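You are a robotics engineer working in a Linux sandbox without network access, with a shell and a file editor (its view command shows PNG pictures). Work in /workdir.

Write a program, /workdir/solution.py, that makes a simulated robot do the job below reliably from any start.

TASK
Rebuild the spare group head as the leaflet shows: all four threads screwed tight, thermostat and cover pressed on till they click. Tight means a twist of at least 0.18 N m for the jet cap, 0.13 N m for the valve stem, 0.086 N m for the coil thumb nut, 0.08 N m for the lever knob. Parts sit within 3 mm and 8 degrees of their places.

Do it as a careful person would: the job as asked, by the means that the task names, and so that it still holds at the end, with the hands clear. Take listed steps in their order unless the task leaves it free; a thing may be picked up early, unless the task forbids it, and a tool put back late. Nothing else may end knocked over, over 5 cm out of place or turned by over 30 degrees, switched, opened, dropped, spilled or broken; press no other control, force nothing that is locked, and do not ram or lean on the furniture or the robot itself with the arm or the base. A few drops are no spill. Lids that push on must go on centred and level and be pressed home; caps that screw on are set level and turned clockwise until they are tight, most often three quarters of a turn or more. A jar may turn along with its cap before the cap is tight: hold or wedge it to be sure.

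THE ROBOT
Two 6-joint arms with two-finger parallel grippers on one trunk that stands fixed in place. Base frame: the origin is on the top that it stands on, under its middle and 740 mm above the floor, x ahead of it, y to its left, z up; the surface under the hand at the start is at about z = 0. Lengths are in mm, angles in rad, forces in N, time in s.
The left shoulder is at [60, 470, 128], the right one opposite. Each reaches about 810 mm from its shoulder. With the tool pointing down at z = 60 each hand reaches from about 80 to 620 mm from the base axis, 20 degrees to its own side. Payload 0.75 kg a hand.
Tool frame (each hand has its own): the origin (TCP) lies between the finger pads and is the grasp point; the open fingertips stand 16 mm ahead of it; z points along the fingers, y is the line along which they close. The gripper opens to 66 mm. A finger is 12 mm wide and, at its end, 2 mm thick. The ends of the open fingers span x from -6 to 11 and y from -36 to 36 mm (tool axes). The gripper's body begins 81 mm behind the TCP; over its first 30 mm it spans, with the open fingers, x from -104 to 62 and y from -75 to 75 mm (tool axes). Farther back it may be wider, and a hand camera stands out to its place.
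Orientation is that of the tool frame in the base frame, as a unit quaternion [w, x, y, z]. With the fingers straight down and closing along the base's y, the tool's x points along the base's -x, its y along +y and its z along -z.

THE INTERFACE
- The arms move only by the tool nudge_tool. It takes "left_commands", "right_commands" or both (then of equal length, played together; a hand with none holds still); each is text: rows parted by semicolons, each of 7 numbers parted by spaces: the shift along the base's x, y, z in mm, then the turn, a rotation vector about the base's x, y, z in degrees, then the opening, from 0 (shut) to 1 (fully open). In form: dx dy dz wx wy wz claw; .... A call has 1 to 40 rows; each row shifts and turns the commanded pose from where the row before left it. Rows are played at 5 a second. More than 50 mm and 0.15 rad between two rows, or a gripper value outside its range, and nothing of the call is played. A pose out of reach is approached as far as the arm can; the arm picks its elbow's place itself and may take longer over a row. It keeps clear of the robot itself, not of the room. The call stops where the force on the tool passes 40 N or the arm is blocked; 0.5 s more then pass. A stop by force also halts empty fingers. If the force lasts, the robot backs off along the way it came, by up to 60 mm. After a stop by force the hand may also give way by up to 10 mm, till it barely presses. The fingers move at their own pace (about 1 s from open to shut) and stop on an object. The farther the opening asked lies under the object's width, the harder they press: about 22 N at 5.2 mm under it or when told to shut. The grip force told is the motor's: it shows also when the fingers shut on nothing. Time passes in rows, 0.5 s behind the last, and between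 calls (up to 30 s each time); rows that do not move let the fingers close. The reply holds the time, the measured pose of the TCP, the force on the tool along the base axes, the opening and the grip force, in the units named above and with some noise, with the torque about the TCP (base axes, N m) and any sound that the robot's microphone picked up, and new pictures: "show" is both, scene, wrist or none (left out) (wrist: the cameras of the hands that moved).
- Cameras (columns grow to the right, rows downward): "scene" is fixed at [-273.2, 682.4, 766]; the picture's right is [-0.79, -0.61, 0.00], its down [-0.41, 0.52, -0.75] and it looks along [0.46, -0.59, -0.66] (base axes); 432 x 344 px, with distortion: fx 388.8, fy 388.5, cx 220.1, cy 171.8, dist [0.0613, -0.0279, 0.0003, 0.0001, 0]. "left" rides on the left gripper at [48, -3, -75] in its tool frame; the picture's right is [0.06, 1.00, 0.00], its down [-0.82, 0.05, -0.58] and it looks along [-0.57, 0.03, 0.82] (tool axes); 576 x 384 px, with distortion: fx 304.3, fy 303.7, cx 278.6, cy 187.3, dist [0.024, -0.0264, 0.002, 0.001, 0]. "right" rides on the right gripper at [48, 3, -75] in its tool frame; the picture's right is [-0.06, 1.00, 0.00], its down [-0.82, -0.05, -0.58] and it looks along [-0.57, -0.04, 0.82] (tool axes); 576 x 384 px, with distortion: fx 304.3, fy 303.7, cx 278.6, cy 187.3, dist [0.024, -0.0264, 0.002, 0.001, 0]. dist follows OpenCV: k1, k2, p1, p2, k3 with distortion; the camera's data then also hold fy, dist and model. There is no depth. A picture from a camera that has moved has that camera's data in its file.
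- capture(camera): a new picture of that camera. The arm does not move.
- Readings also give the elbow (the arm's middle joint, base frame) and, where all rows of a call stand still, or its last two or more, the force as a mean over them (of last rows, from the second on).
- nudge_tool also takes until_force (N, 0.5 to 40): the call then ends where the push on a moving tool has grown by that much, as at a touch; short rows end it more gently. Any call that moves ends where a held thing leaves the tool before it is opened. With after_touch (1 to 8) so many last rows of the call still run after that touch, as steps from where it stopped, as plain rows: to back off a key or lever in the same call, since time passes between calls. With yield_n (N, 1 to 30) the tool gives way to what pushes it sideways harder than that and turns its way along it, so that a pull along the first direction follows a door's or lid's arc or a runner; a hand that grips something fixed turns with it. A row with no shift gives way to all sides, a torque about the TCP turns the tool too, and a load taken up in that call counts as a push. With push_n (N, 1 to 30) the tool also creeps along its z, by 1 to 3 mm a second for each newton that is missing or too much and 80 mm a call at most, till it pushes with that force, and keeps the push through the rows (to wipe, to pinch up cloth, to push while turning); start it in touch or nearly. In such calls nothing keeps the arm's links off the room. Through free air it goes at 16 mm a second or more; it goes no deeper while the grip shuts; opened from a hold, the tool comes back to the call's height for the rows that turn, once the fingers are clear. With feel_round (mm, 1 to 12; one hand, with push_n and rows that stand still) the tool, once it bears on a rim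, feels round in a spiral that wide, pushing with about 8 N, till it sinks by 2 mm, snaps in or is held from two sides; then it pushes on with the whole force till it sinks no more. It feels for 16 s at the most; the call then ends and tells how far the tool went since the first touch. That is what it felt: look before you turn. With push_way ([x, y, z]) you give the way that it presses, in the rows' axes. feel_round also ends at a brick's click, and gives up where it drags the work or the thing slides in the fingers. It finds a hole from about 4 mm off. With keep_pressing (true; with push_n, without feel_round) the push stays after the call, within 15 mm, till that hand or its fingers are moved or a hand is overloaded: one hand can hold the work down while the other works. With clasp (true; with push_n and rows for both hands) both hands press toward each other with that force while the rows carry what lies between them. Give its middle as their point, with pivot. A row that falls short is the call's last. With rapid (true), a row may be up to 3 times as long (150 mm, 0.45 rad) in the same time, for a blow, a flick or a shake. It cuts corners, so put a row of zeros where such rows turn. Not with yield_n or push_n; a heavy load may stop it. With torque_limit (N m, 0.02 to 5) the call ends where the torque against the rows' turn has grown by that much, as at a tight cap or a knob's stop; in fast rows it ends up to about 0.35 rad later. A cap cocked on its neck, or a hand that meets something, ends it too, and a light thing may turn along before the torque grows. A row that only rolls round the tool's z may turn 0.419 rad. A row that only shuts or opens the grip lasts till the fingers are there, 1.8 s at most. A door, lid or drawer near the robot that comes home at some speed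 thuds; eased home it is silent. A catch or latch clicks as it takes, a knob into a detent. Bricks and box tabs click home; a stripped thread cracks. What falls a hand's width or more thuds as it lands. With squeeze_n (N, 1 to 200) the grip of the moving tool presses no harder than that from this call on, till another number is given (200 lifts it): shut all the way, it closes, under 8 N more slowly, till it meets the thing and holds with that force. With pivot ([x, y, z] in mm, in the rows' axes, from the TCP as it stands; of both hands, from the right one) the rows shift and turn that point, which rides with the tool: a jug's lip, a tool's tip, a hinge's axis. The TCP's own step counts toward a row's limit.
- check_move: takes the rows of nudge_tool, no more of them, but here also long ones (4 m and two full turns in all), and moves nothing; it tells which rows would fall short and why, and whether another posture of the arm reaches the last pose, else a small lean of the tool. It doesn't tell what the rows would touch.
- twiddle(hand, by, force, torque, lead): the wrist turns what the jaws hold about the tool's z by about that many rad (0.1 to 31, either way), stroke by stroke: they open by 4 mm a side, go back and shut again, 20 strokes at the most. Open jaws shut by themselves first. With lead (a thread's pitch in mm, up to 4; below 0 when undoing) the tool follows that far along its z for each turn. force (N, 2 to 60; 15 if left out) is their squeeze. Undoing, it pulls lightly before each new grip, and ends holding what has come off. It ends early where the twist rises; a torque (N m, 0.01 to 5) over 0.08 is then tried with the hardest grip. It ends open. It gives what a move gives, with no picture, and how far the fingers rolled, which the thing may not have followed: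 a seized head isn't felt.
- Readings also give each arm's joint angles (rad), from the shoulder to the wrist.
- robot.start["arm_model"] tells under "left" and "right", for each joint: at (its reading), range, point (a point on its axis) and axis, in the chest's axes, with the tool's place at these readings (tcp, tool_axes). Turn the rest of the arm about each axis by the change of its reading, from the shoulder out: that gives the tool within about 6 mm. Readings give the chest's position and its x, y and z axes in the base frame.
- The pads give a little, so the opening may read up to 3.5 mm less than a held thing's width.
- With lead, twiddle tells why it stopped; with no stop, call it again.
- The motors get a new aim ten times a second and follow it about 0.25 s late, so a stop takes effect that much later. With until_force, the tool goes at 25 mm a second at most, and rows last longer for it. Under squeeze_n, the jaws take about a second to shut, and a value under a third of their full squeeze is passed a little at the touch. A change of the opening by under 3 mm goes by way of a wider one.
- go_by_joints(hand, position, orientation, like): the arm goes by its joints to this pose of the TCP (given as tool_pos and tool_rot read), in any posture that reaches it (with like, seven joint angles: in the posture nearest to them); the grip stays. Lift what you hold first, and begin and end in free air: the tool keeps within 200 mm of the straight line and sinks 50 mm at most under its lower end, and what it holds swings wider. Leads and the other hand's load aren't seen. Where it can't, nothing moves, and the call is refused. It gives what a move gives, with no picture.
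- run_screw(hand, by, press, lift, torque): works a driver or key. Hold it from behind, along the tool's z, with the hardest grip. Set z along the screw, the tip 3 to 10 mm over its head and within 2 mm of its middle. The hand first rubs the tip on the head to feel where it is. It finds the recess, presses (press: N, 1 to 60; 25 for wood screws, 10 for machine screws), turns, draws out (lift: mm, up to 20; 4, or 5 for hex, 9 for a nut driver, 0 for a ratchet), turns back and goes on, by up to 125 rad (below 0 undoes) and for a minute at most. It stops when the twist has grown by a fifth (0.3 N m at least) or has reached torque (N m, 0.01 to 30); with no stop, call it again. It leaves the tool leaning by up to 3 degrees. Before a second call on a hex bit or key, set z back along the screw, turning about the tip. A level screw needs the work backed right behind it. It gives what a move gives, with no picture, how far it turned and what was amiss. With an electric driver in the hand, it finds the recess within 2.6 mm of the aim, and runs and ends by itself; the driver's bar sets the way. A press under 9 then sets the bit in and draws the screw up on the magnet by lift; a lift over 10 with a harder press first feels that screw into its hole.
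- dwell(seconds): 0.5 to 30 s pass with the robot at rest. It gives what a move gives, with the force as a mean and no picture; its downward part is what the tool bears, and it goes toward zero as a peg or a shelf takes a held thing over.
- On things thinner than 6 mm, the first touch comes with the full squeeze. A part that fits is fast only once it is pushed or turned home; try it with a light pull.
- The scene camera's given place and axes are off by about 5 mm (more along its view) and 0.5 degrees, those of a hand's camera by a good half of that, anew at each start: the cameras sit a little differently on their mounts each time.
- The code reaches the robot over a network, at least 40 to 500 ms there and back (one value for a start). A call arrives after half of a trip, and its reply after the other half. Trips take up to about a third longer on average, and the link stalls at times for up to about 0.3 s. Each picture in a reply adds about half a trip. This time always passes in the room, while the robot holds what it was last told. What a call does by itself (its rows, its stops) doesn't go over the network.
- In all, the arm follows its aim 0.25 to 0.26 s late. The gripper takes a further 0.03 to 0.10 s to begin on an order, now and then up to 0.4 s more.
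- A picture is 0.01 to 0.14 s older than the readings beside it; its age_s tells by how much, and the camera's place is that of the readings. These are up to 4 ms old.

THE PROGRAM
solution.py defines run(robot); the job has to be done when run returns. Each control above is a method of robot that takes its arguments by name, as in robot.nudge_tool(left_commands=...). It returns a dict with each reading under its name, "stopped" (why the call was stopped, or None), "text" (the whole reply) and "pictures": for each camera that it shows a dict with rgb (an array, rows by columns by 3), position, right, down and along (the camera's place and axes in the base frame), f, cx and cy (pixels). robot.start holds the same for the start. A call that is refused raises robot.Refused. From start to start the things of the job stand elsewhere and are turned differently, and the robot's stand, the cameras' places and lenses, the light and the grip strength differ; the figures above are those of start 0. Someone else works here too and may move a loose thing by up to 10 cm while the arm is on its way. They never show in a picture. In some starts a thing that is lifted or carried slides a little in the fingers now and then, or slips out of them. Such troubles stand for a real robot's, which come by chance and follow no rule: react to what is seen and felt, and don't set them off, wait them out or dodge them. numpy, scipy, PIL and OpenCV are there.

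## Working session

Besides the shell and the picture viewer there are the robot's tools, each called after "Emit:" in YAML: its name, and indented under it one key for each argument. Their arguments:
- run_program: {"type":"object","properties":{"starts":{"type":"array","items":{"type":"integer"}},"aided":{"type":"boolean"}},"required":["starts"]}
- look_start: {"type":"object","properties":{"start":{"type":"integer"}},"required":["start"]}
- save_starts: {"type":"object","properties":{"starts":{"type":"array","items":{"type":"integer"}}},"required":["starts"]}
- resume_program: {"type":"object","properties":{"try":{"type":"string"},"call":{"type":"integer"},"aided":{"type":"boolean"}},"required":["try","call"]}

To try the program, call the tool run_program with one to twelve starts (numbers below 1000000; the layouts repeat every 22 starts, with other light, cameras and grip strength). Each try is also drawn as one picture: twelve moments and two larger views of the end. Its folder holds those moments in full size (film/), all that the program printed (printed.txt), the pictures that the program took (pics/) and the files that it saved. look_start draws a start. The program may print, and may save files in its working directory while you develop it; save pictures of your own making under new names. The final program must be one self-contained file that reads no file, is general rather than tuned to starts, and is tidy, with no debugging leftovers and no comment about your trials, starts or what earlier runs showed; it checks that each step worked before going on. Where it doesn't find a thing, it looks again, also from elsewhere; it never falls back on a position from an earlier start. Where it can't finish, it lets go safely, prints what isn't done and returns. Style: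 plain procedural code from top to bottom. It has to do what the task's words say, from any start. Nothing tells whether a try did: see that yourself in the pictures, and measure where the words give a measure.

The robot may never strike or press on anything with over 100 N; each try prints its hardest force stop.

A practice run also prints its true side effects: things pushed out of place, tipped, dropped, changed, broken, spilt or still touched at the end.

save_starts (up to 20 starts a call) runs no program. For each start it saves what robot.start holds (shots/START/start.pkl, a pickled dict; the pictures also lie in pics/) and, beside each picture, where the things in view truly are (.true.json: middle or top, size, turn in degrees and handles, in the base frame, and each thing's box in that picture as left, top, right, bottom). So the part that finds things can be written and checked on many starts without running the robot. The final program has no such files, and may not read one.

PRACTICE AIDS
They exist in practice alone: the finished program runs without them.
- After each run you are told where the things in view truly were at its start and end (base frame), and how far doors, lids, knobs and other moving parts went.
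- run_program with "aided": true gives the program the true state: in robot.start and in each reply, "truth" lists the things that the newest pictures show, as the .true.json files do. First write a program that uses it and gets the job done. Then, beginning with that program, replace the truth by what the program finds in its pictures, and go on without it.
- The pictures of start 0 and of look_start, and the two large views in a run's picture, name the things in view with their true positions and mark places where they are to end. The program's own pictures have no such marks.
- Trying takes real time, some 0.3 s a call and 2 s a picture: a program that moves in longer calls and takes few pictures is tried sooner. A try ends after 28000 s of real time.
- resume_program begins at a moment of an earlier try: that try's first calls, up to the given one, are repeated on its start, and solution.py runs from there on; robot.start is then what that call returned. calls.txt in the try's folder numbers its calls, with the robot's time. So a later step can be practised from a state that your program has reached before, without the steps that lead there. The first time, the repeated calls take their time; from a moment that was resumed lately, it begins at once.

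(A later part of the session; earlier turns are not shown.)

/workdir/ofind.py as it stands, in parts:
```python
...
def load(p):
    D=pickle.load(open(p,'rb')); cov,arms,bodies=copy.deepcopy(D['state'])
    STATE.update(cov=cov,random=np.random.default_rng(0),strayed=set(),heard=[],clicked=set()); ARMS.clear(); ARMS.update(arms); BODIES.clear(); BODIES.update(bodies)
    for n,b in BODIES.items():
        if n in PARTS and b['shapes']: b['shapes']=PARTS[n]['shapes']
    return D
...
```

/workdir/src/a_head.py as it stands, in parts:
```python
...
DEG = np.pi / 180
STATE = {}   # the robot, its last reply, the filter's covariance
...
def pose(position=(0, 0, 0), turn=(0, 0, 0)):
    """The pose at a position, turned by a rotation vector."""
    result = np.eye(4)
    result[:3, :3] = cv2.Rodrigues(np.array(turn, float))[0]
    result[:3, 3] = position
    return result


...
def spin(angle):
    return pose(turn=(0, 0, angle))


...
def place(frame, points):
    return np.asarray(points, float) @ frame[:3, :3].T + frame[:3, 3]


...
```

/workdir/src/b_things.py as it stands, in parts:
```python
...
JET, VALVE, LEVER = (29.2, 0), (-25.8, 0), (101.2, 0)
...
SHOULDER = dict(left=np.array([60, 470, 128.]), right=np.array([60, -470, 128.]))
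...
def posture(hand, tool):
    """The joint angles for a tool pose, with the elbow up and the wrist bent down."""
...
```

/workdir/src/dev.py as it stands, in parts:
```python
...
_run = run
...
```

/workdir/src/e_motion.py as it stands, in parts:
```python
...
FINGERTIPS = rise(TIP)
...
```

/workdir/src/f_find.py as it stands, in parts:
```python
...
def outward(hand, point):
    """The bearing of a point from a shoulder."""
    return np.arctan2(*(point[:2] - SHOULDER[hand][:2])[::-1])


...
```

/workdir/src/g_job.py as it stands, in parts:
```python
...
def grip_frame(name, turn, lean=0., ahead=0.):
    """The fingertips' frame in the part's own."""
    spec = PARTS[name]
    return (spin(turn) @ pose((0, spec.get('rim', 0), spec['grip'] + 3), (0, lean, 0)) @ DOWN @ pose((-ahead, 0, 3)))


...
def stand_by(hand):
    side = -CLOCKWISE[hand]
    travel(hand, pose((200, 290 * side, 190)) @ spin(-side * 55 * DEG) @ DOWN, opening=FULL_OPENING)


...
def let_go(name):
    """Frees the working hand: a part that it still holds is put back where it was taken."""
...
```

```bash
cd /workdir; cat src/f_find.py
```

```text
# ---------------------------------------------------------------- looking and finding

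SEEN = .33          # an outline that is found this well is taken to be there
IN_FINGERS = np.array([2, .1, 4, 1 * DEG, 4 * DEG, 1 * DEG])  # how a part may slide, in the tool's axes
NUDGED = spread(2.5, 1, 2, 3)


def family(anchor):
    """An anchor, what stands on it and what the hands hold."""
    return [name for name, body in BODIES.items()
            if body['shapes'] and (name == anchor or body['parent'] in (anchor, *HANDS))]


def anchor_of(name):
    return BODIES[name]['parent'] or name


def tilt(frame):
    return np.arccos(np.clip(frame[2, 2], -1, 1))


def unsettle(name, deviations):
    """Admits that a part may have moved: in the tool's axes if it is held, else in those of the base."""
    held = BODIES[name]['parent'] in HANDS
    axes = where(BODIES[name]['parent']) @ rise(TIP - 3) if held else pose(where(name)[:3, 3])
    loosen(name, deviations, inv(where(name)) @ axes)


def take_view(hand):
    if hand not in STATE['reply']['pictures']:
        follow(hand, [], show='wrist')
    return make_view(hand, STATE['reply']['pictures'][hand])


def look(hand, anchor, name=None, doubt=None):
    """Fits an anchor and its family to a new picture, and tells how well the named one of them shows.
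    If that one shows badly, and much better when it is allowed to have moved by the doubt, it has moved."""
    view, names, before = take_view(hand), family(anchor), snapshot()
    found = fit(view, names, [anchor] + [other for other in names if BODIES[other]['parent'] in HANDS])
    if anchor not in PARTS and found[anchor][0] < SEEN and found[anchor][1] > 100:
        restore(before)
        STATE['strayed'].add(anchor)
        raise Trouble(f'the {anchor} is not where it was')
    quality = found[name or anchor][0]
    if doubt is not None and quality < SEEN + .1:
        before = snapshot()
        unsettle(name, doubt)
        other = fit(view, [name], [name])[name][0]
        if other > max(quality + .2, SEEN):
            return other
        restore(before)
    return quality


def outward(hand, point):
    """The bearing of a point from a shoulder."""
    return np.arctan2(*(point[:2] - SHOULDER[hand][:2])[::-1])


def lookouts(hand, target, distance):
    """Takes the open hand, fingers down, to one side of a point after another, its camera aimed at that point."""
    for bearing in outward(hand, target) + np.array([-45, 45, 0, 110, -110]) * DEG:
        tool = spin(bearing) @ DOWN
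        camera = tool @ BODIES[hand + ' camera']['pose']
        sight = camera[:3, :3] @ (0, -.2, .98)
        tool[:3, 3] = target - distance * sight - camera[:3, 3]
        while crowding(rise(-12) @ tool, FULL_OPENING, obstacles()):
            tool[:3, 3] -= 15 * sight
        if strain(hand, tool) < 15 and reachable(hand, [rise(30) @ tool, tool]):
            travel(hand, tool @ FINGERTIPS, opening=FULL_OPENING, show='wrist')
            yield


def locate(hand, name, deviations, distances):
    """Finds a big thing whose place is only roughly known. It has to show well from each of these distances."""
    unsettle(name, deviations)
    for distance in distances:
        for _ in lookouts(hand, place(where(name), (0, 0, 30)), distance):
            before, names = snapshot(), family(name)
            if fit(take_view(hand), names, [name])[name][0] > .42:
                break
            restore(before)
        else:
            return False
    STATE['strayed'].discard(name)
    return True


def resting_poses(name):
    """The ways in which a part can stand or lie on a level surface, its middle over the origin."""
    spec = PARTS[name]
    poses = [spin(turn) for turn in np.arange(0, spec.get('flats', (0, 1))[1], 15) * DEG]
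    if 10 < top_of(name) and spec.get('hand') is None:
        radius = max(shape['profile'][:, 0].max() if 'profile' in shape else shape['corners'][:, 0].max()
                     for shape in spec['shapes'])
        poses += [spin(turn) @ pose((-top_of(name) / 2, 0, radius), (0, np.pi / 2, 0))
                  for turn in np.arange(0, 360, 20) * DEG]
    return poses


def floor_under(spots):
    """The height of the known surface under each of these points."""
    heights = np.zeros(len(spots))
    for name in ('mat', 'head'):
        inside = place(inv(where(name)), spots)[:, :2]
        corners = BODIES[name]['shapes'][0]['corners'][:, :2]
        heights[((inside > corners.min(0)) & (inside < corners.max(0))).all(1)] = MAT_TOP
    heights[norm(inside, axis=1) < 54] = DISC_TOP
    return heights


def unexplained_edges(view):
    """The edge maps of a picture without what the known things account for."""
    names = [name for name, body in BODIES.items() if body['shapes']]
    seen, free = visible_edges(view, names, 2), np.ones(view['rgb'].shape[:2], np.uint8)
    spots = np.rint(seen['spots']).astype(np.int32)
    free[spots[:, 1], spots[:, 0]] = 0
    for index in np.unique(seen['body']):
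        if names[index] in PARTS:
            cv2.fillConvexPoly(free, cv2.convexHull(spots[seen['body'] == index]), 0)
    edge_maps(view, 0)
    masked = view['maps'][0] * cv2.erode(free, np.ones((4, 4), np.uint8))
    return np.array([cv2.GaussianBlur(layer, (0, 0), 1.5) for layer in masked])


def match(view, shapes, frame, shifts):
    """How well an outline lies on unexplained edges when it is moved from a pose by each of these shifts."""
    eye = place(inv(frame), view['eye'][:3, 3])
    rows = np.vstack([outline(shape, eye, 1.5 + shapes[0].get('profile', np.ones(1)).max() / 15) for shape in shapes])
    for shape in shapes:
        rows = rows[~hides(shape, eye, rows[:, :3])]
    rows, to_camera = rows[::len(rows) // 90 + 1], inv(view['eye'])
    points, tips = (place(to_camera @ frame, rows[:, :3] + step * rows[:, 3:6]) for step in (0, .1))
    along = pixels(view, tips) - pixels(view, points)
    layer = np.rint(np.arctan2(along[:, 0], -along[:, 1]) * DIRECTIONS / np.pi).astype(int) % DIRECTIONS
    spots = pixels(view, (points + (shifts @ to_camera[:3, :3].T)[:, None]).astype(np.float32))
    inside = in_picture(view, spots, 0)
    spots = np.where(inside[..., None], spots + .5, 0).astype(int)
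    return (view['unexplained'][layer, spots[..., 1], spots[..., 0]] * inside) @ rows[:, 6] / rows[:, 6].sum()


def candidates(name, views, centre, radius, step):
    """The resting poses round a point at which the views together most suggest a part."""
    cells = np.array(list(itertools.product(np.arange(-20, 20, step), np.arange(-20, 20, step), [0])))
    found = []
    for tile in itertools.product(np.arange(-160, 161, 40), np.arange(-160, 161, 40), [0]):
        if norm(tile) > radius:
            continue
        spots = cells + tile + (*centre[:2], 0)
        spots[:, 2] = MAT_TOP if PARTS[name]['slot'] is None else floor_under(spots)
        for rest in resting_poses(name):
            middle = spots.mean(0)
            score = sum(match(view, PARTS[name]['shapes'], pose(middle) @ rest, spots - middle) for view in views)
            found.append((score.max(), pose(spots[score.argmax()]) @ rest))
    best = []
    for _, frame in sorted(found, key=lambda item: -item[0])[:60]:
        if all(norm(difference(frame, other) / spread(7, 7, 25, 25)) > 1 for other in best):
            best.append(frame)
    return best[:6]


def refine(name, views, frame, deviations):
    """Fits a part to several views, beginning at this pose. Tells how well it shows in all of them."""
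    BODIES[name]['shapes'] = PARTS[name]['shapes']
    put(name, None, frame, np.full(6, 1e-4))
    unsettle(name, deviations)
    arm, found = ARMS[views[0]['hand']], []
    angles = arm['angles']
    for view in views + views:
        arm['angles'] = view['angles']
        found.append(fit(view, [name], [name])[name])
    arm['angles'] = angles
    quality, amount = np.transpose(found[len(views):])
    return quality @ amount / (amount.sum() + 10)


def search_round(hand, name, centre, distance, radius):
    """Looks at a point from several sides and puts a part where it shows best. Tells how well that is."""
    spec, views = PARTS[name], []
    BODIES[name].update(shapes=[], parent=None)
    for _ in itertools.islice(lookouts(hand, centre, distance), 3):
        view = take_view(hand)
        for anchor in ('mat', 'head'):
            before = snapshot()
            if fit(view, family(anchor), [anchor])[anchor][0] < SEEN:
                restore(before)
        views.append(dict(view, angles=ARMS[hand]['angles'], eye=where(view['camera']),
                          unexplained=unexplained_edges(view)))
    if not views:
        return 0
    leaning = 12 if top_of(name) < 10 else 3
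    guesses = [(frame, spread(2, leaning / 5, leaning, 10))
               for frame in candidates(name, views, centre, radius, 2.5 if radius > 40 else 1.25)]
    guesses += [(home(name, spec.get('start', spec['seat'])), spread(1, 4, leaning, 2))]
    guesses += [(where('mat') @ pose(spec['slot']), spread(2, 2, leaning, 5))] if spec['slot'] else []
    before, results = snapshot(), []
    for frame, deviations in guesses:
        if norm(frame[:2, 3] - centre[:2]) < radius + 60:
            results.append((refine(name, views, frame, deviations), snapshot()))
            restore(before)
    quality, best = max(results, key=lambda result: result[0])
    restore(best)
    return quality


def find(name):
    """Looks for a part: first where it was last, then ever farther off. What is found is checked from near by."""
    size, last = PARTS[name]['width'] + 2 * PARTS[name].get('rim', 0), where(name)[:3, 3]
    origin = BODIES[name].get('origin', where(name))[:3, 3]
    grid = sorted(itertools.product((40, 160, 280), range(-330, 451, 130), [0]), key=lambda spot: norm(spot - origin))
    for spot in np.array([last, origin, *grid], float):
        hand = 'left' if spot[1] > -100 else 'right'
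        use(hand)
        spot[2] = floor_under(spot[None])[0]
        if search_round(hand, name, spot, 210 + size, 125) > SEEN - .08:
            middle = place(where(name), (0, 0, top_of(name) / 2))
            if search_round(hand, name, middle, 130 + size, 0) > SEEN + .05:
                return
    BODIES[name]['shapes'] = []
    raise Unfinished(f'the {name} is nowhere to be seen')
```

```bash
cd /workdir; cat src/g_job.py
```

```text
# ---------------------------------------------------------------- handling

PITCH = 1.25            # of all four threads
SWING = 2.75            # how far the wrist rolls to either side
LEEWAY = 65.            # how far above its places a part is carried
WRIST_FRICTION = .08    # N m that the torque reading may hold beyond the true twist
CLEARINGS = [(-40, 120), (-40, 0), (40, 30), (-70, 90)]  # where on the mat a part may be laid down


def home(name, height):
    return where('head') @ pose((*PARTS[name]['socket'], height), (0, 0, BODIES[name].get('swing', 0)))


def in_head(name):
    """Where a part's foot is, measured from its socket and in height from the table."""
    return (inv(home(name, 0)) @ where(name))[:3, 3]


def top_of(name):
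    return max(shape['profile'][:, 1].max() if 'profile' in shape else shape['corners'][:, 2].max()
               for shape in PARTS[name]['shapes'])


def seated(name):
    """Whether a part sits upright in its place, or on the start of its thread."""
    spec, foot = PARTS[name], in_head(name)
    return (norm(foot[:2]) < 2.5 and -3 < foot[2] - spec['seat'] < spec.get('start', spec['seat']) - spec['seat'] + 2.5
            and tilt(where(name)) < 6 * DEG and (name in STATE['clicked'] or not spec.get('click')))


def grip_frame(name, turn, lean=0., ahead=0.):
    """The fingertips' frame in the part's own."""
    spec = PARTS[name]
    return (spin(turn) @ pose((0, spec.get('rim', 0), spec['grip'] + 3), (0, lean, 0)) @ DOWN @ pose((-ahead, 0, 3)))


def plan(hand, name, leans, ends, limit):
    """The grasp and the end pose that the arm reaches and that leave the hand most room. Earlier ends are liked."""
    spec, things, start = PARTS[name], obstacles(name), where(name)
    floor = floor_under(place(start, [(0, 0, top_of(name) / 2)]))[0]
    if tilt(start) > 8 * DEG:
        turns = np.arctan2(start[2, 1], start[2, 0]) + np.array([0, np.pi])
    else:
        turns = np.arange(spec.get('flats', (0, 15))[0], 360, spec.get('flats', (0, 15))[1]) * DEG

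    def burden(frame, room, floor=MAT_TOP):
        tool = frame @ inv(FINGERTIPS)
        return (crowding(tool, spec['width'] + room, things, floor)
                + max(strain(hand, tool), strain(hand, rise(LEEWAY) @ tool) / 2))

    grasps = [grip_frame(name, turn, lean * DEG, 0 if 'rim' in spec else 2) for turn in turns for lean in leans]
    grasps = sorted(((burden(start @ grasp, 10, floor) + 25 * tilt(grasp @ DOWN), grasp) for grasp in grasps),
                    key=lambda choice: choice[0])
    choices = []
    for cost, grasp in grasps[:40]:
        cost, index = min((cost + burden(end @ grasp, 6) + 8 * (index > 0), index) for index, end in enumerate(ends))
        choices.append((cost, grasp, ends[index]))
    choices = [(cost + penalty, margin, grasp, end) for cost, grasp, end in choices
               for penalty, margin in ((0, 12), (15, 5), (60, 0))]
    for cost, margin, grasp, end in sorted(choices, key=lambda choice: choice[0]):
        tools = []
        for frame in (start, end):
            tool = frame @ grasp @ inv(FINGERTIPS)
            inward = pose(-margin * spin(outward(hand, tool[:3, 3]))[:3, 0]) @ rise(-margin)
            tools += [rise(LEEWAY) @ tool, inward @ tool, rise(LEEWAY) @ tool]
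        if cost < limit and reachable(hand, tools):
            return grasp, end
    return None, None


def come_down(hand, name, grasp):
    """Brings the open fingers round a part, which has to show where it is expected."""
    width = PARTS[name]['width']
    above = pillars([name])[:, 3].max() - (where(name) @ grasp)[2, 3]
    travel(hand, rise(above + 22) @ where(name) @ grasp, berth=75 + 100 * tilt(where(name) @ grasp @ DOWN),
           opening=min(width + 30, FULL_OPENING), show='wrist')
    if look(hand, anchor_of(name), name, NUDGED) < SEEN - .1:
        raise Trouble(f'the {name} is not where it was')
    goal = where(name) @ grasp
    steer(hand, rise(above + 7) @ goal, FINGERTIPS, ROUGH, opening=width + 10)
    settle(hand, rise(above + 5) @ goal, FINGERTIPS, 2, 4)
    for attempt in range(4):
        if not steer(hand, rise(.3) @ goal, FINGERTIPS) and STATE['reply']['stopped']:
            break
        if miss(hand, goal, FINGERTIPS)[2] < -1.2:
            steer(hand, goal, FINGERTIPS, FINE)
        error = miss(hand, goal, FINGERTIPS)
        if norm(error[:2]) < 1.5 + .3 * attempt and -1.2 - .2 * attempt < error[2] < 2:
            return
        steer(hand, rise(9) @ goal, FINGERTIPS)
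    raise Trouble(f'the fingers did not get round the {name}')


def holds(hand, name):
    return -4 < ARMS[hand]['opening'] - PARTS[name]['width'] < 3 and ARMS[hand]['opening'] > .6


def pick(hand, name, grasp):
    anchor = anchor_of(name)
    come_down(hand, name, grasp)
    fingers(hand, 0, squeeze_n=200)
    if not holds(hand, name):
        raise Trouble(f'the fingers missed the {name}')
    BODIES[name]['origin'] = where(name)
    attach(name, hand)
    contact = grasp @ pose((0, 0, -3))
    loosen(name, np.array([.3, 1, .2, 1.5 * DEG, 1 * DEG, .5 * DEG]), contact)
    inside, rows = BODIES[name]['pose'] @ contact, adjoint(inv(contact)) @ relative(name, hand)
    measure(rows[[1, 3]], [-inside[1, 3], inside[1, 2]], [.15, (2 if 'rim' in PARTS[name] else .5) * DEG])
    loosen('head' if anchor == 'head' else 'mat', spread(.7, 0, 0, .2))
    lift(hand, 18, rest=0)


def watch(hand, name):
    """Looks at the head and at how the carried part sits in the fingers."""
    if ARMS[hand]['opening'] < .6:
        raise Trouble(f'the {name} slipped out of the fingers')
    return look(hand, 'head', name, IN_FINGERS * (1 if holds(hand, name) else np.array([2, 1, 5, 1, 2, 1])))


def enter(hand, name):
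    """Lowers the held part past the rim of its socket."""
    mouth = PARTS[name]['mouth']
    for attempt in range(8):
        steer(hand, home(name, mouth + 7), BODIES[name]['pose'], ROUGH, show='wrist')
        if 'tight' in PARTS[name] and in_head(name)[2] < mouth + 1 and STATE['reply'][hand + '_ft_force'][2] < -8:
            return  # the thread has already caught it
        watch(hand, name)
        carried = BODIES[name]['pose']
        if abs(in_head(name)[2] - mouth - 6) > 3 or tilt(where(name)) > 2 * DEG:
            steer(hand, home(name, mouth + 5), carried, ROUGH)
        aside = spin(2.4 * attempt)[:3, 0] * (attempt > 3)
        line_up(hand, pose(aside) @ home(name, mouth), carried)
        lower(hand, in_head(name)[2] - mouth + 5, carried, rest=2)
        if in_head(name)[2] > mouth - 2:
            press(hand, 4, carried)
        if in_head(name)[2] < mouth - 2:
            return
        watch(hand, name)
        lift(hand, 14)
    raise Trouble(f'the {name} does not enter its place')


def insert(hand, name):
    spec = PARTS[name]
    leaning = tilt(BODIES[name]['pose'] @ DOWN)
    travel(hand, home(name, max(spec['mouth'] + 20, spec.get('over', 0))), BODIES[name]['pose'],
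           berth=spec.get('rim', 0) + 75 + 100 * leaning, show='wrist')
    if watch(hand, name) < SEEN - .05:
        raise Trouble(f'the {name} does not show in the fingers as it should')
    STATE['heard'] = []
    enter(hand, name)
    carried = BODIES[name]['pose']
    steer(hand, home(name, spec.get('start', spec['seat']) - 1.5), carried, pace=5, touch=True)
    for force in (8, 12, 16, 20, 24):
        if spec.get('click') and leaning < 30 * DEG and STATE['heard'][-1:] != ['snap']:
            press(hand, force, carried)
    ease(hand)


def release(hand, name):
    """Leaves a part in its place and checks that it shows there."""
    spec = PARTS[name]
    fingers(hand, spec['width'] + 7)
    put(name, 'head', inv(where('head')) @ home(name, spec.get('start', spec['seat'])), spread(.4, 1, .7, 3))
    withdraw(hand, name)
    if STATE['heard'][-1:] == ['snap']:
        STATE['clicked'].add(name)


def withdraw(hand, name):
    lift(hand, top_of(name) - PARTS[name]['grip'] + 14, rest=0)
    fingers(hand, 60, show='wrist')
    loosen('head', spread(.3, 0, 0, .2))
    if look(hand, 'head', name, spread(1.5, 4, 6, 3)) < SEEN or not abs(in_head(name)[:2]).max() < 2.5:
        raise Trouble(f'the {name} does not show in its place')


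def set_down(hand, name, frame):
    """Puts the held part down at a pose."""
    carried = BODIES[name]['pose']
    travel(hand, rise(20) @ frame, carried, berth=130)
    settle(hand, rise(15) @ frame, carried, 1, 4)
    steer(hand, rise(-1) @ frame, carried, pace=4, touch=True)
    ease(hand)
    fingers(hand, PARTS[name]['width'] + 10)
    attach(name, None)
    BODIES[name]['origin'] = frame
    lift(hand, top_of(name) + 20)


def take_anew(hand, name, angle, squeeze):
    """Opens, winds the wrist back to an angle and grips the part again on its axis."""
    ease(hand)
    fingers(hand, PARTS[name]['width'] + 7)
    roll(hand, angle)
    turn = heading(where(hand) @ DOWN) - heading(where(name))
    settle(hand, where(name) @ grip_frame(name, turn), FINGERTIPS, 2.2, 2, tries=4)
    fingers(hand, 0, squeeze_n=squeeze)
    if not holds(hand, name):
        raise Trouble(f'the fingers lost the {name} on its thread')


def tighten(hand, name):
    """Turns in small steps with the hardest grip. Tells whether the twist rose above what is asked for."""
    take_anew(hand, name, -.8, 200)
    wanted, readings = PARTS[name]['tight'] + WRIST_FRICTION, [0]
    for angle in np.arange(-.77, .8, .03):
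        roll(hand, angle)
        readings.append(twist(hand))
        if min(readings[-2:]) > wanted:
            return True
    return np.sort(readings)[-3] > wanted


def screw(hand, name):
    """Turns a part down its thread, stroke by stroke, and tightens it."""
    spec, body = PARTS[name], BODIES[name]
    use(hand)
    put(name, 'head', pose((*spec['socket'], body.setdefault('height', spec['start']))), spread(.3, 1, .5, 3))
    come_down(hand, name, grip_frame(name, outward(hand, where(name)[:3, 3]) - heading(where(name))))
    for _ in range(int((spec['start'] - spec['seat']) / PITCH) + 6):
        put(name, 'head', pose((*spec['socket'], body['height'])), spread(.3, 1, .5, 3))
        take_anew(hand, name, -SWING, 16)
        lower(hand, PITCH, FINGERTIPS, rest=0)
        free = roll(hand, SWING, torque_limit=.1)
        body['height'] = max(spec['seat'], body['height'] - PITCH * (wrist_angle(hand) + SWING) / (2 * np.pi))
        if not free and tighten(hand, name):
            break
    else:
        raise Trouble(f'the {name} does not tighten')
    ease(hand)
    fingers(hand, spec['width'] + 7)
    put(name, 'head', pose((*spec['socket'], body['height'])), spread(.3, 1, .5, 3))
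    withdraw(hand, name)
    anchor_command(hand)
    if body['height'] > spec['seat'] + PITCH:
        raise Unfinished(f'the {name} binds on its thread')


# ---------------------------------------------------------------- the job

def stand_by(hand):
    side = -CLOCKWISE[hand]
    travel(hand, pose((200, 290 * side, 190)) @ spin(-side * 55 * DEG) @ DOWN, opening=FULL_OPENING)


def use(hand):
    """Gives the room over the head to one hand."""
    if STATE.get('working', hand) != hand:
        stand_by(STATE['working'])
    STATE['working'] = hand


def survey():
    """Finds the head and the parts. The first guesses only say where to look."""
    for hand in HANDS:
        calibrate_mount(hand)
    for hand in HANDS:
        anchor_command(hand)
    add_body('mat', MAT, None, pose((140, 265, 0), (0, 0, -np.pi / 2)), spread(1, .1, .03, 1))
    add_body('head', HEAD, None, pose((155, 30, 0), (0, 0, -np.pi / 2)), spread(1, .1, .03, 1))
    for name, spec in PARTS.items():
        if spec['slot']:
            add_body(name, spec['shapes'], 'mat', pose(spec['slot']), spread(.3, .05, .3, .5))
    for name, spot in (('jacket', (220, -250)), ('cover', (62, -235))):
        add_body(name, PARTS[name]['shapes'], None, pose((*spot, MAT_TOP), (0, 0, -np.pi / 2)), spread(1, .1, .03, .01))
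    use('right')
    head_found = locate('right', 'head', spread(25, 0, 0, 15), (280, 210))
    for name in ('jacket', 'cover'):
        if not locate('right', name, spread(20, 0, 0, 0), (260,)):
            STATE['strayed'].add(name)
    use('left')
    if not locate('left', 'mat', spread(20, 0, 0, 6), (300, 220)):
        STATE['strayed'].add('mat')
    if not locate('left', 'head', spread(0 if head_found else 40, 0, 0, 0 if head_found else 20), (280, 210)):
        STATE['strayed'].add('head')


def bring(name):
    """Takes a part to its place. One that lies awkwardly is only laid down where it can be taken better."""
    spec = PARTS[name]
    first = spec.get('hand', 'left')
    leans = (0, 12, 18, 24, -12, -22) if tilt(where(name)) < 45 * DEG else (35, 45, 55, -35, -45)
    BODIES[name]['swing'] = 0
    swings = np.arange(0, 360, spec.get('flats', (0, 30))[1] if name != 'coil' or leans[0] else 360) * DEG
    homes = [home(name, spec['seat']) @ spin(swing) for swing in swings]
    for hand in sorted(HANDS, key=lambda hand: hand != first):
        use(hand)
        grasp, end = plan(hand, name, leans, homes, 120 if leans[0] else np.inf)
        if grasp is not None:
            BODIES[name]['swing'] = heading(inv(where('head')) @ end)
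            pick(hand, name, grasp)
            insert(hand, name)
            release(hand, name)
            return
        if leans[0]:
            lying = rest_like(name)
            spots = place(where('mat'), [(x, y, MAT_TOP) for x, y in CLEARINGS])
            ends = [pose(spot) @ spin(outward('left', spot) + 80 * DEG) @ lying for spot in spots]
            grasp, end = plan(hand, name, (90, -90, 70, -70, 110, -110), ends, np.inf)
            if grasp is not None:
                pick(hand, name, grasp)
                set_down(hand, name, end)
                raise Trouble(f'the {name} had to be laid down first')
    raise Unfinished(f'the {name} is out of reach')


def rest_like(name):
    """The lying pose along x with the same side of the part up as now."""
    now = where(name)
    return resting_poses(name)[-18] @ spin(np.pi - np.arctan2(now[2, 1], now[2, 0]))


def let_go(name):
    """Frees the working hand: a part that it still holds is put back where it was taken."""
    hand = STATE['working']
    if BODIES[name]['parent'] == hand and ARMS[hand]['opening'] > .6 and ARMS[hand]['claw'] == 0:
        lift(hand, 25)
        set_down(hand, name, BODIES[name]['origin'])
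    else:
        if BODIES[name]['parent'] == hand:
            put(name, None, where(name), np.full(6, 1e-4))
        fingers(hand, max(ARMS[hand]['opening'], PARTS[name]['width'] + 7))
        lift(hand, 40)
    anchor_command(hand)


def fit_part(name):
    """Works on a part until it is at home. After any trouble it is looked for afresh."""
    troubled = False
    for _ in range(12):
        try:
            if troubled:
                let_go(name)
            for anchor in sorted(STATE['strayed'] & {'mat', 'head'}):
                use('left')
                if not locate('left', anchor, spread(45, 0, 0, 12), (340, 280, 210)):
                    raise Unfinished(f'the {anchor} is nowhere to be seen')
            if name in STATE['strayed']:
                find(name)
                STATE['strayed'].remove(name)
            troubled = False
            if not seated(name):
                bring(name)
            if seated(name):
                attach(name, 'head')
                if 'tight' in PARTS[name]:
                    screw(PARTS[name].get('driver', 'left'), name)
                return
        except Trouble as trouble:
            print(f'{name}: {trouble}')
            STATE['strayed'].add(name)
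            troubled = True
    raise Unfinished(f'the {name} does not go into its place')


def run(robot):
    begin(robot)
    left = list(PARTS)
    try:
        survey()
        while left:
            fit_part(left[0])
            left.pop(0)
        print('The group head is rebuilt.')
    except (Trouble, Unfinished, robot.Refused) as reason:
        print(f'Stopped: {reason}. Not done: {", ".join(left)}.')
    stand_by(STATE['working'])
```

```bash
cd /workdir; cat src/dev.py mk.sh of.sh ofind.py; cat /tmp/of0.txt /tmp/of1.txt
```

```text
# ======== DEV ONLY
import pickle, time, os, traceback, sys
np.set_printoptions(suppress=True, linewidth=200, precision=2)
DEV = dict(calls=0, n=0, truth={})
def log(*a):
    with open('log.txt', 'a') as f: print(*a, file=f)
def _wrap(name, after):
    f = globals()[name]
    def g(*a, **k):
        r = f(*a, **k); after(r, *a, **k); return r
    globals()[name] = g
def _call(r, control, **k):
    DEV['calls'] += 1
    t = r.get('truth')
    if t:
        for x in (t['things'] if isinstance(t, dict) else t): DEV['truth'].setdefault(DEV['calls'], []).append(x)
    extra = [l for l in r['text'].split('\n') if not any(l.startswith(p) for p in ('clock', 'left_', 'right_', 'chest', 'left joints', 'right joints', 'stops so far'))]
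    if r['stopped'] or control not in ('nudge_tool', 'go_by_joints') or any(l.strip() and 'picture' not in l for l in extra):
        log('   !', DEV['calls'], control, {a: b for a, b in k.items() if 'commands' not in a}, r['stopped'], '|', ' / '.join(l for l in extra if not l.startswith('stopped'))[:700], *([r[k['hand'] + '_tool_pos'], r[k['hand'] + '_grip_width'], r['clock']] if control == 'twiddle' else []))
    with open('calls.pkl', 'ab') as f: pickle.dump((DEV['calls'], control, k, {a: b for a, b in r.items() if a != 'pictures'}, {h: dict(a) for h, a in ARMS.items()}), f)
_wrap('call', _call)
def _mv(tag):
    def after(r, hand, goal, carried=FINGERTIPS, *a, **k):
        e = -miss(hand, goal, carried); rp = STATE['reply']
        log('  %d %s %s t%.0f z%.1f err %5.2f %5.2f %5.2f rot %4.1f %4.1f %4.1f lead %s w%.1f F%s' % (DEV['calls'], hand[0], tag, rp['clock'], goal[2, 3], *e[:3], *e[3:] / DEG, ''.join('+' if x > .6 else '-' if x < -.6 else '0' for x in lead(hand)), rp[hand + '_grip_width'], rp[hand + '_ft_force']))
    return after
_wrap('steer', _mv('st')); _wrap('travel', _mv('TR'))
def _fing(r, hand, opening, *a, **k): log('  %d fingers %.1f -> %.1f F%.1f' % (DEV['calls'], opening, ARMS[hand]['opening'], STATE['reply'][hand + '_gripper_force']))
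_wrap('fingers', _fing)
def _pos(tag):
    def after(r, hand, *a, **k):
        n = DEV.get('part'); rp = STATE['reply']
        log('  %d %s %s %s t%.0f -> %s at' % (DEV['calls'], hand[0], tag, a[0] if np.isscalar(a[0]) else '', rp['clock'], r), in_head(n), 'tilt', (inv(where('head')) @ where(n))[:2, 2] / DEG, ''.join('+' if x > .6 else '-' if x < -.6 else '0' for x in lead(hand)), 'w%.1f F%s' % (rp[hand + '_grip_width'], rp[hand + '_ft_force']))
    return after
_wrap('line_up', _pos('LU')); _wrap('lower', _pos('LO')); _wrap('press', _pos('PR'))
def _roll(r, hand, angle, *a, **k):
    rp = STATE['reply']; n = DEV.get('part'); T = [x for x in (rp.get('truth') or []) if n.split()[-1] in x['name']]
    log('  %d RO %.2f t%.0f -> %s %.3f tw %.2f w%.1f tip' % (DEV['calls'], angle, rp['clock'], r, wrist_angle(hand), twist(hand), rp[hand + '_grip_width']), (inv(home(n, 0)) @ where(hand) @ FINGERTIPS)[:3, 3], 'F', rp[hand + '_ft_force'], *[(x['yaw'], x['tilt'], x['foot_top_z'][0]) for x in T[:1]])
_wrap('roll', _roll)
_wrap('plan', lambda r, h, n, *a: log('  grasp none', h, DEV.pop('checks', 0)) if r[0] is None else log('  grasp turn %.0f lean %.0f checks %d swing %.0f' % (heading(r[0] @ DOWN) / DEG, np.arccos(-r[0][2, 2]) / DEG, DEV.pop('checks', 0), heading(inv(where('head')) @ r[1]) / DEG)))
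def _init(self, *a): Exception.__init__(self, *a); log('## %s: %s  call %d t%.0f' % (type(self).__name__, a[0], DEV['calls'], STATE['reply']['clock']))
Trouble.__init__ = Unfinished.__init__ = _init
def _desc(n): f = where(n); return 'at %s tilt %.0f axis %s' % (f[:3, 3], tilt(f) / DEG, f[:3, 2])
def _truth(n):
    k = max(DEV['truth'], default=None)
    return [(x['name'], x['centre'], x['tilt']) for x in DEV['truth'].get(k, []) if n.split()[-1] in x['name']]
_wrap('refine', lambda r, n, *a: log('    refine %.2f' % r, _desc(n)))
_wrap('search_round', lambda r, h, n, c, d, rad: log('  SR', h, n, c, d, rad, '-> %.2f' % r, _desc(n), 't%.0f cpu %.0f' % (STATE['reply']['clock'], time.process_time()), _truth(n)))
_wrap('calibrate_mount', lambda r, h: log('  mount', h, r))
_wrap('locate', lambda r, h, n, *a: log('  locate', h, n, r, _desc(n), 'yaw %.0f' % (heading(where(n)) / DEG)))
def _chk(r, *a): DEV['checks'] = DEV.get('checks', 0) + 1; DEV['calls'] += 0
_wrap('reachable', _chk)
def _fit(q, view, names, *a, **k):
    caller = sys._getframe(2).f_code.co_name
    if caller == 'refine': return
    if caller == 'look' and len(names) == 1 and view.get('logged'):
        return log('    loose %.2f' % q[names[0]][0], difference(where(names[0]), view['logged'][names[0]]) / (1, 1, 1, DEG, DEG, DEG))
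    view['logged'] = {m: where(m) for m in BODIES}
    DEV['n'] += 1; hand = view['hand']
    held = [n for n in names if BODIES[n]['parent'] == hand]
    log(' LOOK %d call %d' % (DEV['n'], DEV['calls']), ' '.join('%s %.2f/%d' % (n.replace(' ', '_'), x, c) for n, (x, c) in q.items() if c > 3 and (x < .5 or n in held or n in ('head', 'mat', DEV.get('part')))), *[difference(BODIES[n]['pose'] @ rise(0), pose(turn=(0, 0, 0)))[:3] for n in held], *[BODIES[n]['pose'][:2, 2] / DEG for n in held])
    n = DEV.get('part')
    if n in BODIES and 'head' in BODIES and DEV['calls'] in DEV['truth']:
        T = DEV['truth'][DEV['calls']]; H = [x for x in T if 'head' in x['name']]
        if H and 'head' in names:
            Hf = pose((*H[0]['centre'][:2], 0), (0, 0, H[0]['yaw'] * DEG)) @ pose((-19, 0, 0)); est = place(inv(where('head')) @ where(n), (0, 0, top_of(n) / 2))
            c = min(T, key=lambda x: norm(place(inv(Hf), x['centre']) - est) + 100 * (n.split()[-1] not in x['name']))
            if n.split()[-1] in c['name']: log('    truth', c['name'], place(inv(Hf), c['centre']), 'tilt', c['tilt'], 'yaw', c['yaw'], c['foot_top_z'], 'est', est, {a: b for a, b in c.items() if a not in ('name', 'centre', 'size', 'yaw', 'tilt', 'foot_top_z', 'box')})
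    with open('look%03d.pkl' % DEV['n'], 'wb') as f:
        pickle.dump(dict(view={a: view[a] for a in ('rgb', 'f', 'fy', 'cx', 'cy', 'dist', 'hand')}, seen={a: view['seen'][a].astype(np.float32) for a in ('spots', 'found')} if 'seen' in view else None, names=names, q=q, part=DEV.get('part'), opening=ARMS[hand]['opening'], poses={m: where(m) for m in BODIES}, parents={m: b['parent'] for m, b in BODIES.items()}, call=DEV['calls']), f)
_wrap('fit', _fit)
def checkpoint(tag):
    log('== %s  call %d  t %.0f' % (tag, DEV['calls'], STATE['reply']['clock']))
    with open('ck%04d.pkl' % DEV['calls'], 'wb') as f: pickle.dump((STATE['cov'], {a: b for a, b in STATE.items() if a not in ('robot', 'reply', 'cov')}, ARMS, BODIES, DEV['calls']), f)
def _mark(name):
    f = globals()[name]
    def g(*a, **k):
        for x in a:
            if isinstance(x, str) and x in PARTS: DEV['part'] = x
        checkpoint(name + ' ' + ' '.join(x for x in a if isinstance(x, str))); return f(*a, **k)
    globals()[name] = g
for _n in ('pick', 'insert', 'screw', 'release', 'find', 'bring', 'set_down', 'let_go'): _mark(_n)
def resume(robot, path):
    cov, st, arms, bodies, DEV['calls'] = pickle.load(open(path, 'rb'))
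    STATE.update(st, robot=robot, reply=robot.start, cov=cov); ARMS.update(arms); BODIES.clear(); BODIES.update(bodies)
    for n, b in BODIES.items():
        if n in PARTS: b['shapes'] = PARTS[n]['shapes']
        if n == 'head': b['shapes'] = HEAD
        if n == 'mat': b['shapes'] = MAT
    take_readings(robot.start)
_run = run
def run(robot):
    try: script(robot)
    except Exception:
        log(traceback.format_exc()); print(traceback.format_exc()[-600:])
    log('END calls', DEV['calls'], 'clock', STATE['reply']['clock'], 'cpu', time.process_time())
def which(robot):
    d = [norm(np.subtract(s['left_tool_pos'] + s['right_tool_pos'], robot.start['left_tool_pos'] + robot.start['right_tool_pos'])) + abs(s['pictures']['scene']['f'] - robot.start['pictures']['scene']['f']) for s in (pickle.load(open('/workdir/shots/%d/start.pkl' % k, 'rb')) for k in range(20))]
    return int(np.argmin(d))
#!/bin/bash
# usage: mk.sh [final]   (dev script is read from stdin)
cd /workdir
cat src/[a-z]_*.py > core.py
if [ "$1" = final ]; then cp core.py solution.py; else cat core.py src/dev.py - > solution.py; fi
python3 -m py_compile solution.py && wc -l core.py
cd /workdir; export OPENBLAS_NUM_THREADS=1 OMP_NUM_THREADS=1; ./mk.sh final >/dev/null
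python3 ofind.py 0 2 "$@" > /tmp/of0.txt 2>&1 & python3 ofind.py 1 2 "$@" > /tmp/of1.txt 2>&1; wait; sort /tmp/of0.txt /tmp/of1.txt > /tmp/of.txt
# offline check of search_round on the dropped parts
import sys,glob,pickle,copy,time,numpy as np
import core; from core import *
np.set_printoptions(suppress=True,precision=0,linewidth=200)
def load(p):
    D=pickle.load(open(p,'rb')); cov,arms,bodies=copy.deepcopy(D['state'])
    STATE.update(cov=cov,random=np.random.default_rng(0),strayed=set(),heard=[],clicked=set()); ARMS.clear(); ARMS.update(arms); BODIES.clear(); BODIES.update(bodies)
    for n,b in BODIES.items():
        if n in PARTS and b['shapes']: b['shapes']=PARTS[n]['shapes']
    return D
def feed(replies):
    def lookouts(hand,target,distance):
        for r in replies: take_readings(r); yield
    core.lookouts=lookouts
def err(D):
    n=D['name']; f=where(n); t=D['truth']; a=tilt(f)/DEG; b=t['tilt']
    if n in('jet seal','valve seal','washer','spring','thumb nut','strainer'): a=min(a,180-a); b=min(b,180-b)
    return norm(place(f,(0,0,top_of(n)/2))-t['centre']),a-b
if __name__=='__main__':
  files=sorted(glob.glob('runs/021_start*/drop_*.pkl'),key=lambda p:p.split('/')[-1])
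  i,m=map(int,sys.argv[1:3]); ref=core.refine
  for p in files[i::m]:
    if sys.argv[3:] and not any(a in p for a in sys.argv[3:]): continue
    D=load(p); n=D['name']; size=PARTS[n]['width']+2*PARTS[n].get('rim',0); out=[]; t0=time.process_time()
    for kind,centre,rad in(('far',D['spot'],125),('near',None,0)):
        if not D[kind]: continue
        if centre is None: centre=np.array(D['truth']['centre'],float)
        R=[]
        def refine(name,*a): q=ref(name,*a); R.append((q,*(err(D) if 'truth' in D else (99,99)))); return q
        core.refine=refine; feed(D[kind]); q=search_round(D['hand'],n,centre,0,rad)
        good=[r[0] for r in R if r[1]<11 and abs(r[2])<15]; bad=[r[0] for r in R if r[1]>14 or abs(r[2])>25]
        out.append('%s T%02d F%02d '%(kind,100*max(good,default=0),100*max(bad,default=0))+('e%2.0f %3.0f'%err(D) if 'truth' in D else '%s %.0f'%(where(n)[:3,3],tilt(where(n))/DEG)))
    print('%-13s %s t%3s'%(n,p[14:16],D.get('truth',{}).get('tilt','?')),*out,'%.0fs'%(time.process_time()-t0),flush=True)
coil          27 t 63 far T45 F38 e 9  14 near T00 F26 e10  24 34s
coil          31 t  0 far T85 F73 e 2   1 near T80 F63 e 2   0 31s
cover         29 t  0 far T74 F16 e 4   1 near T80 F00 e 4   1 16s
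first heater  27 t 90 far T63 F54 e 7  -1 near T55 F30 e 8   3 26s
first heater  24 t  0 far T73 F34 e 4   1 near T82 F14 e 4   1 30s
jacket        23 t  0 far T59 F19 e 4   0 near T62 F00 e 4   0 18s
jacket        28 t  0 far T72 F13 e 5   0 near T73 F00 e 4   1 18s
jet           26 t  0 far T52 F26 e 3   4 near T57 F28 e 3   1 36s
jet           29 t  0 far T40 F26 e 3  10 near T55 F31 e 2   2 35s
jet cap       23 t  0 far T79 F42 e 3   1 near T77 F27 e 3   1 26s
jet cap       32 t  0 far T81 F40 e 4   0 near T79 F40 e 4   0 26s
jet seal      23 t 19 far T87 F82 e 3  -6 near T87 F00 e 2  -1 12s
jet seal      33 t149 far T67 F70 e41 -13 near T74 F00 e 5  -1 15s
jet seal      28 t  0 far T82 F76 e 4   6 near T86 F00 e 4   2 14s
lever knob    22 t  ? far T00 F82 [237. 166.   8.] 0 21s
plunger       27 t108 far T45 F33 e 9 -13 near T49 F47 e 8  -9 32s
plunger       31 t  0 far T73 F28 e 3   0 near T59 F24 e 3   0 29s
probe         24 t 90 far T47 F46 e 3   4 near T55 F41 e 5  -2 31s
probe         32 t 90 far T62 F41 e 3  -0 near T47 F29 e 3  -1 32s
second heater 27 t  0 far T68 F29 e 7   0 near T71 F48 e 8   0 31s
second heater 22 t  0 far T74 F25 e 2   2 near T73 F28 e 2   1 35s
spring        25 t  0 far T57 F38 e 2   3 near T54 F34 e 2   5 26s
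spring        30 t  0 far T58 F41 e10   3 near T55 F34 e10   0 29s
strainer      33 t  0 far T68 F48 e 4   1 near T49 F25 e 4   2 28s
strainer      29 t  0 far T68 F45 e 1   0 near T70 F39 e 1   1 27s
thermostat    33 t  0 far T74 F43 e 6   3 near T62 F30 e 7   0 27s
coil          22 t  0 far T89 F77 e 1   0 near T86 F71 e 1   0 32s
cover         25 t  ? far T00 F80 [  63. -235.    9.] 0 14s
cover         30 t  ? far T00 F77 [  68. -233.   10.] 1 13s
first heater  23 t  0 far T65 F30 e 3   2 near T79 F21 e 3   1 28s
first heater  31 t115 far T00 F41 e 9 -18 near T00 F27 e 7 -16 27s
jacket        24 t  0 far T61 F36 e 4   1 near T64 F00 e 4   0 17s
jacket        31 t  0 far T55 F41 e 1   2 near T61 F00 e 0   0 16s
jet           22 t 90 far T61 F32 e 3   8 near T53 F00 e 2  -2 34s
jet           30 t  0 far T66 F35 e10   1 near T62 F32 e10   1 35s
jet cap       24 t 90 far T80 F12 e 5  -1 near T81 F31 e 5  -0 26s
jet cap       28 t  0 far T79 F32 e 2   1 near T78 F36 e 2   0 26s
jet seal      24 t 32 far T00 F75 e50 -16 near T48 F00 e 7 -19 13s
jet seal      32 t  6 far T87 F71 e 4  -0 near T86 F00 e 4   2 13s
lever knob    27 t  ? far T00 F84 [249. 215.   8.] 0 19s
lever knob    31 t  ? far T00 F79 [254. 205.   8.] 0 22s
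plunger       22 t  0 far T82 F34 e 2   0 near T72 F20 e 2   0 29s
probe         23 t109 far T00 F56 e59 -107 near T00 F36 e 5 -19 31s
probe         33 t108 far T57 F39 e 9 -13 near T52 F36 e 8 -12 32s
probe         28 t  0 far T81 F41 e 3   0 near T77 F12 e 3   1 31s
second heater 26 t  0 far T68 F22 e 3   2 near T63 F23 e 4   2 31s
second heater 30 t  0 far T00 F25 e13   3 near T00 F15 e12   2 30s
spring        29 t 90 far T45 F29 e 2  -3 near T32 F19 e 8  -2 27s
strainer      25 t  0 far T75 F50 e 2   1 near T76 F50 e 2   1 27s
strainer      32 t  0 far T71 F43 e 4   0 near T64 F36 e 3   1 27s
thermostat    25 t  0 far T79 F46 e 3   1 near T71 F34 e 3   3 30s
thermostat    29 t  0 far T72 F32 e 4   2 near T58 F25 e 4   1 29s
thumb nut     25 t  ? far T00 F82 [191. 212.   7.] 1 22s
```

```bash
cd /workdir; cat /tmp/of.txt 2>/dev/null | wc -l; ls shots | tr '\n' ' '; cat > reach.py <<'E'
import json,glob,numpy as np,pickle
from core import *
np.set_printoptions(suppress=True,precision=2,linewidth=200)
for k in range(20):
    T=[x for f in glob.glob('shots/%d/pics/*.true.json'%k) for x in (lambda t:t['things'] if isinstance(t,dict) else t)(json.load(open(f)))]
    H=[x for x in T if 'head' in x['name']][0]
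    Hf=pose((*H['centre'][:2],0),(0,0,H['yaw']*DEG))@pose((-19,0,0))
    p=place(Hf,(*LEVER,0)); out=[]
    for lean in (0,-12,-22,-30,-40):
        row=[]
        for z in (89,121,154):
            b=outward('left',p)
            tool=pose((*p[:2],z))@spin(b)@grip_frame('lever knob',0,lean*DEG,2)@inv(FINGERTIPS)
            row.append(posture('left',tool)[2])
        out.append(np.array(row))
    print(k,p[:2].round(),round(norm(p[:2]-SHOULDER['left'][:2])),*out)
E
OPENBLAS_NUM_THREADS=1 python3 reach.py
```

```text
0
0 1 10 11 12 13 14 15 16 17 18 19 2 3 4 5 6 7 8 9 0 [143. -77.] 553 [0.66 0.46 0.2 ] [1.09 0.99 0.86] [1.34 1.26 1.17] [1.51 1.44 1.36] [1.69 1.64 1.56]
1 [160. -66.] 545 [0.76 0.6  0.2 ] [1.15 1.05 0.93] [1.39 1.31 1.22] [1.55 1.48 1.4 ] [1.73 1.67 1.6 ]
2 [182. -70.] 554 [0.66 0.45 0.2 ] [1.09 0.99 0.86] [1.34 1.26 1.17] [1.51 1.44 1.36] [1.69 1.64 1.56]
3 [158. -60.] 539 [0.83 0.69 0.45] [1.19 1.1  0.98] [1.42 1.35 1.25] [1.58 1.51 1.43] [1.76 1.7  1.63]
4 [163. -97.] 576 [0.2 0.2 0.2] [0.91 0.79 0.61] [1.2  1.12 1.01] [1.39 1.32 1.23] [1.59 1.53 1.45]
5 [151. -88.] 565 [0.47 0.2  0.2 ] [1.   0.9  0.75] [1.27 1.19 1.09] [1.45 1.38 1.3 ] [1.64 1.58 1.51]
6 [131. -40.] 515 [1.04 0.93 0.79] [1.33 1.25 1.15] [1.54 1.47 1.38] [1.69 1.63 1.55] [1.86 1.8  1.73]
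7 [180. -68.] 551 [0.69 0.51 0.2 ] [1.11 1.01 0.88] [1.35 1.28 1.18] [1.52 1.45 1.37] [1.7  1.65 1.58]
8 [166. -99.] 579 [0.2 0.2 0.2] [0.89 0.76 0.57] [1.19 1.1  0.99] [1.37 1.3  1.21] [1.57 1.51 1.44]
9 [207. -66.] 556 [0.63 0.38 0.2 ] [1.07 0.97 0.84] [1.33 1.25 1.15] [1.5  1.43 1.34] [1.68 1.62 1.55]
10 [152. -97.] 575 [0.2 0.2 0.2] [0.93 0.81 0.63] [1.21 1.13 1.02] [1.4  1.33 1.24] [1.59 1.54 1.46]
11 [135. -48.] 523 [0.97 0.86 0.7 ] [1.29 1.2  1.09] [1.5  1.43 1.34] [1.66 1.59 1.51] [1.83 1.77 1.7 ]
12 [148. -53.] 531 [0.91 0.78 0.6 ] [1.24 1.15 1.04] [1.46 1.39 1.3 ] [1.62 1.56 1.47] [1.79 1.74 1.67]
13 [ 148. -100.] 577 [0.2 0.2 0.2] [0.91 0.79 0.61] [1.2  1.12 1.01] [1.39 1.32 1.23] [1.58 1.53 1.45]
14 [178. -94.] 577 [0.2 0.2 0.2] [0.91 0.79 0.6 ] [1.2  1.12 1.01] [1.39 1.32 1.23] [1.58 1.53 1.45]
15 [174. -71.] 553 [0.68 0.48 0.2 ] [1.1  1.   0.87] [1.35 1.27 1.17] [1.51 1.45 1.36] [1.7  1.64 1.57]
16 [176. -53.] 536 [0.86 0.73 0.52] [1.21 1.12 1.01] [1.44 1.36 1.27] [1.6  1.53 1.45] [1.77 1.72 1.65]
17 [162. -51.] 531 [0.9  0.78 0.59] [1.24 1.15 1.04] [1.46 1.39 1.3 ] [1.62 1.55 1.47] [1.79 1.74 1.66]
18 [156. -66.] 544 [0.78 0.62 0.25] [1.15 1.06 0.94] [1.39 1.32 1.22] [1.56 1.49 1.41] [1.74 1.68 1.61]
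19 [155. -74.] 552 [0.69 0.49 0.2 ] [1.1  1.01 0.88] [1.35 1.27 1.18] [1.52 1.45 1.37] [1.7  1.64 1.57]
```

```bash
cd /workdir; python3 - <<'E'
import re
p='src/g_job.py'; s=open(p).read()
s=s.replace("""        print(f'Stopped: {reason}. Not done: {", ".join(left)}.')
    stand_by(STATE['working'])""","""        print(f'Stopped: {reason}. Not done: {", ".join(left)}.')
    try:
        if left:
            let_go(left[0])
        stand_by(STATE['working'])
    except (Trouble, robot.Refused) as reason:
        print(f'The {STATE["working"]} hand is not clear: {reason}.')
""")
open(p,'w').write(s)
E
tail -c 300 src/g_job.py; cat /tmp/bash_jobs.1000/48a448fbb1a3/rc; sort /tmp/of0.txt /tmp/of1.txt | tail -12; cat lv.sh rep.py
```

```text
 robot.Refused) as reason:
        print(f'Stopped: {reason}. Not done: {", ".join(left)}.')
    try:
        if left:
            let_go(left[0])
        stand_by(STATE['working'])
    except (Trouble, robot.Refused) as reason:
        print(f'The {STATE["working"]} hand is not clear: {reason}.')

strainer      29 t  0 far T68 F45 e 1   0 near T70 F39 e 1   1 27s
strainer      32 t  0 far T71 F43 e 4   0 near T64 F36 e 3   1 27s
strainer      33 t  0 far T68 F48 e 4   1 near T49 F25 e 4   2 28s
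thermostat    25 t  0 far T79 F46 e 3   1 near T71 F34 e 3   3 30s
thermostat    29 t  0 far T72 F32 e 4   2 near T58 F25 e 4   1 29s
thermostat    30 t  0 far T74 F36 e 9   2 near T60 F29 e 8   3 29s
thermostat    33 t  0 far T74 F43 e 6   3 near T62 F30 e 7   0 27s
thumb nut     25 t  ? far T00 F82 [191. 212.   7.] 1 22s
thumb nut     28 t  0 far T86 F50 e 4   1 near T70 F26 e 5   1 30s
thumb nut     33 t  ? far T00 F77 [187. 190.   8.] 1 23s
valve seal    23 t  0 far T84 F74 e 4   4 near T91 F51 e 3   1 16s
valve seal    27 t 11 far T85 F82 e 8   1 near T84 F00 e 8  -1 13s
#!/bin/bash
# compact log view: lv.sh RUN [from-pattern] [extra grep]
f=/workdir/runs/$1/log.txt
sed -n "/${2:-.}/,\$p" $f | grep -E "^==|^   !|truth|LO |PR |LOOK|Trouble|Error|END|grasp|NOTE${3:+|$3}" | sed -E 's/ +/ /g; s/\[ /[/g; s/\{\}//; s/(LO [0-9]+\.[0-9])[0-9]+/\1/; s/-> True at//' | cut -c1-${W:-170}
# per part: grasp, calls, number of lowerings, quality after release, truth after release
import sys,re,glob,collections
rows=collections.defaultdict(list)
for d in sorted(glob.glob('runs/%s_start*'%sys.argv[1]),key=lambda s:int(s.split('start')[1])):
    k=d.split('start')[1]; txt=open(d+'/log.txt').read()
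    for m in re.finditer(r'== pick \w+ ([a-z ]+?)  call (.*?)(?=== pick|END)',txt,re.S):
        name,b=m.groups(); u=name.replace(' ','_')
        g=re.search(r'grasp turn (\S+) lean (\S+)',b); ins=b.split('== release')[0]; rel=b.split('== release')[1].split('== screw')[0] if '== release' in b else ''
        q=lambda t:[float(x) for x in re.findall(u+r' ([\d.]+)/',t)]
        qs=q(ins); qr=q(rel)
        rows[name].append('%s:%s%s%s%s'%(k,'L'+g.group(2) if g and g.group(2)!='0' else '','x%d'%ins.count(' LO ') if ins.count(' LO ')!=1 else '','!' if '   !' in ins else '',' %s/%s/%s'%tuple('%02d'%(100*x) if x is not None else '--' for x in (qs[0] if qs else None,qs[1] if len(qs)>1 else None,qr[0] if qr else None))))
for n,r in rows.items(): print('%-13s'%n,' | '.join(r))cat: /tmp/bash_jobs.1000/48a448fbb1a3/rc: No such file or directory
```

```bash
cd /workdir; for i in $(seq 60); do [ -f /tmp/bash_jobs.1000/48a448fbb1a3/rc ] && break; sleep 3; done; cp /tmp/of.txt of_base.txt; wc -l of_base.txt; ./mk.sh <<'E'
def script(robot): _run(robot)
E
```

```text
67 of_base.txt
1515 core.py
```

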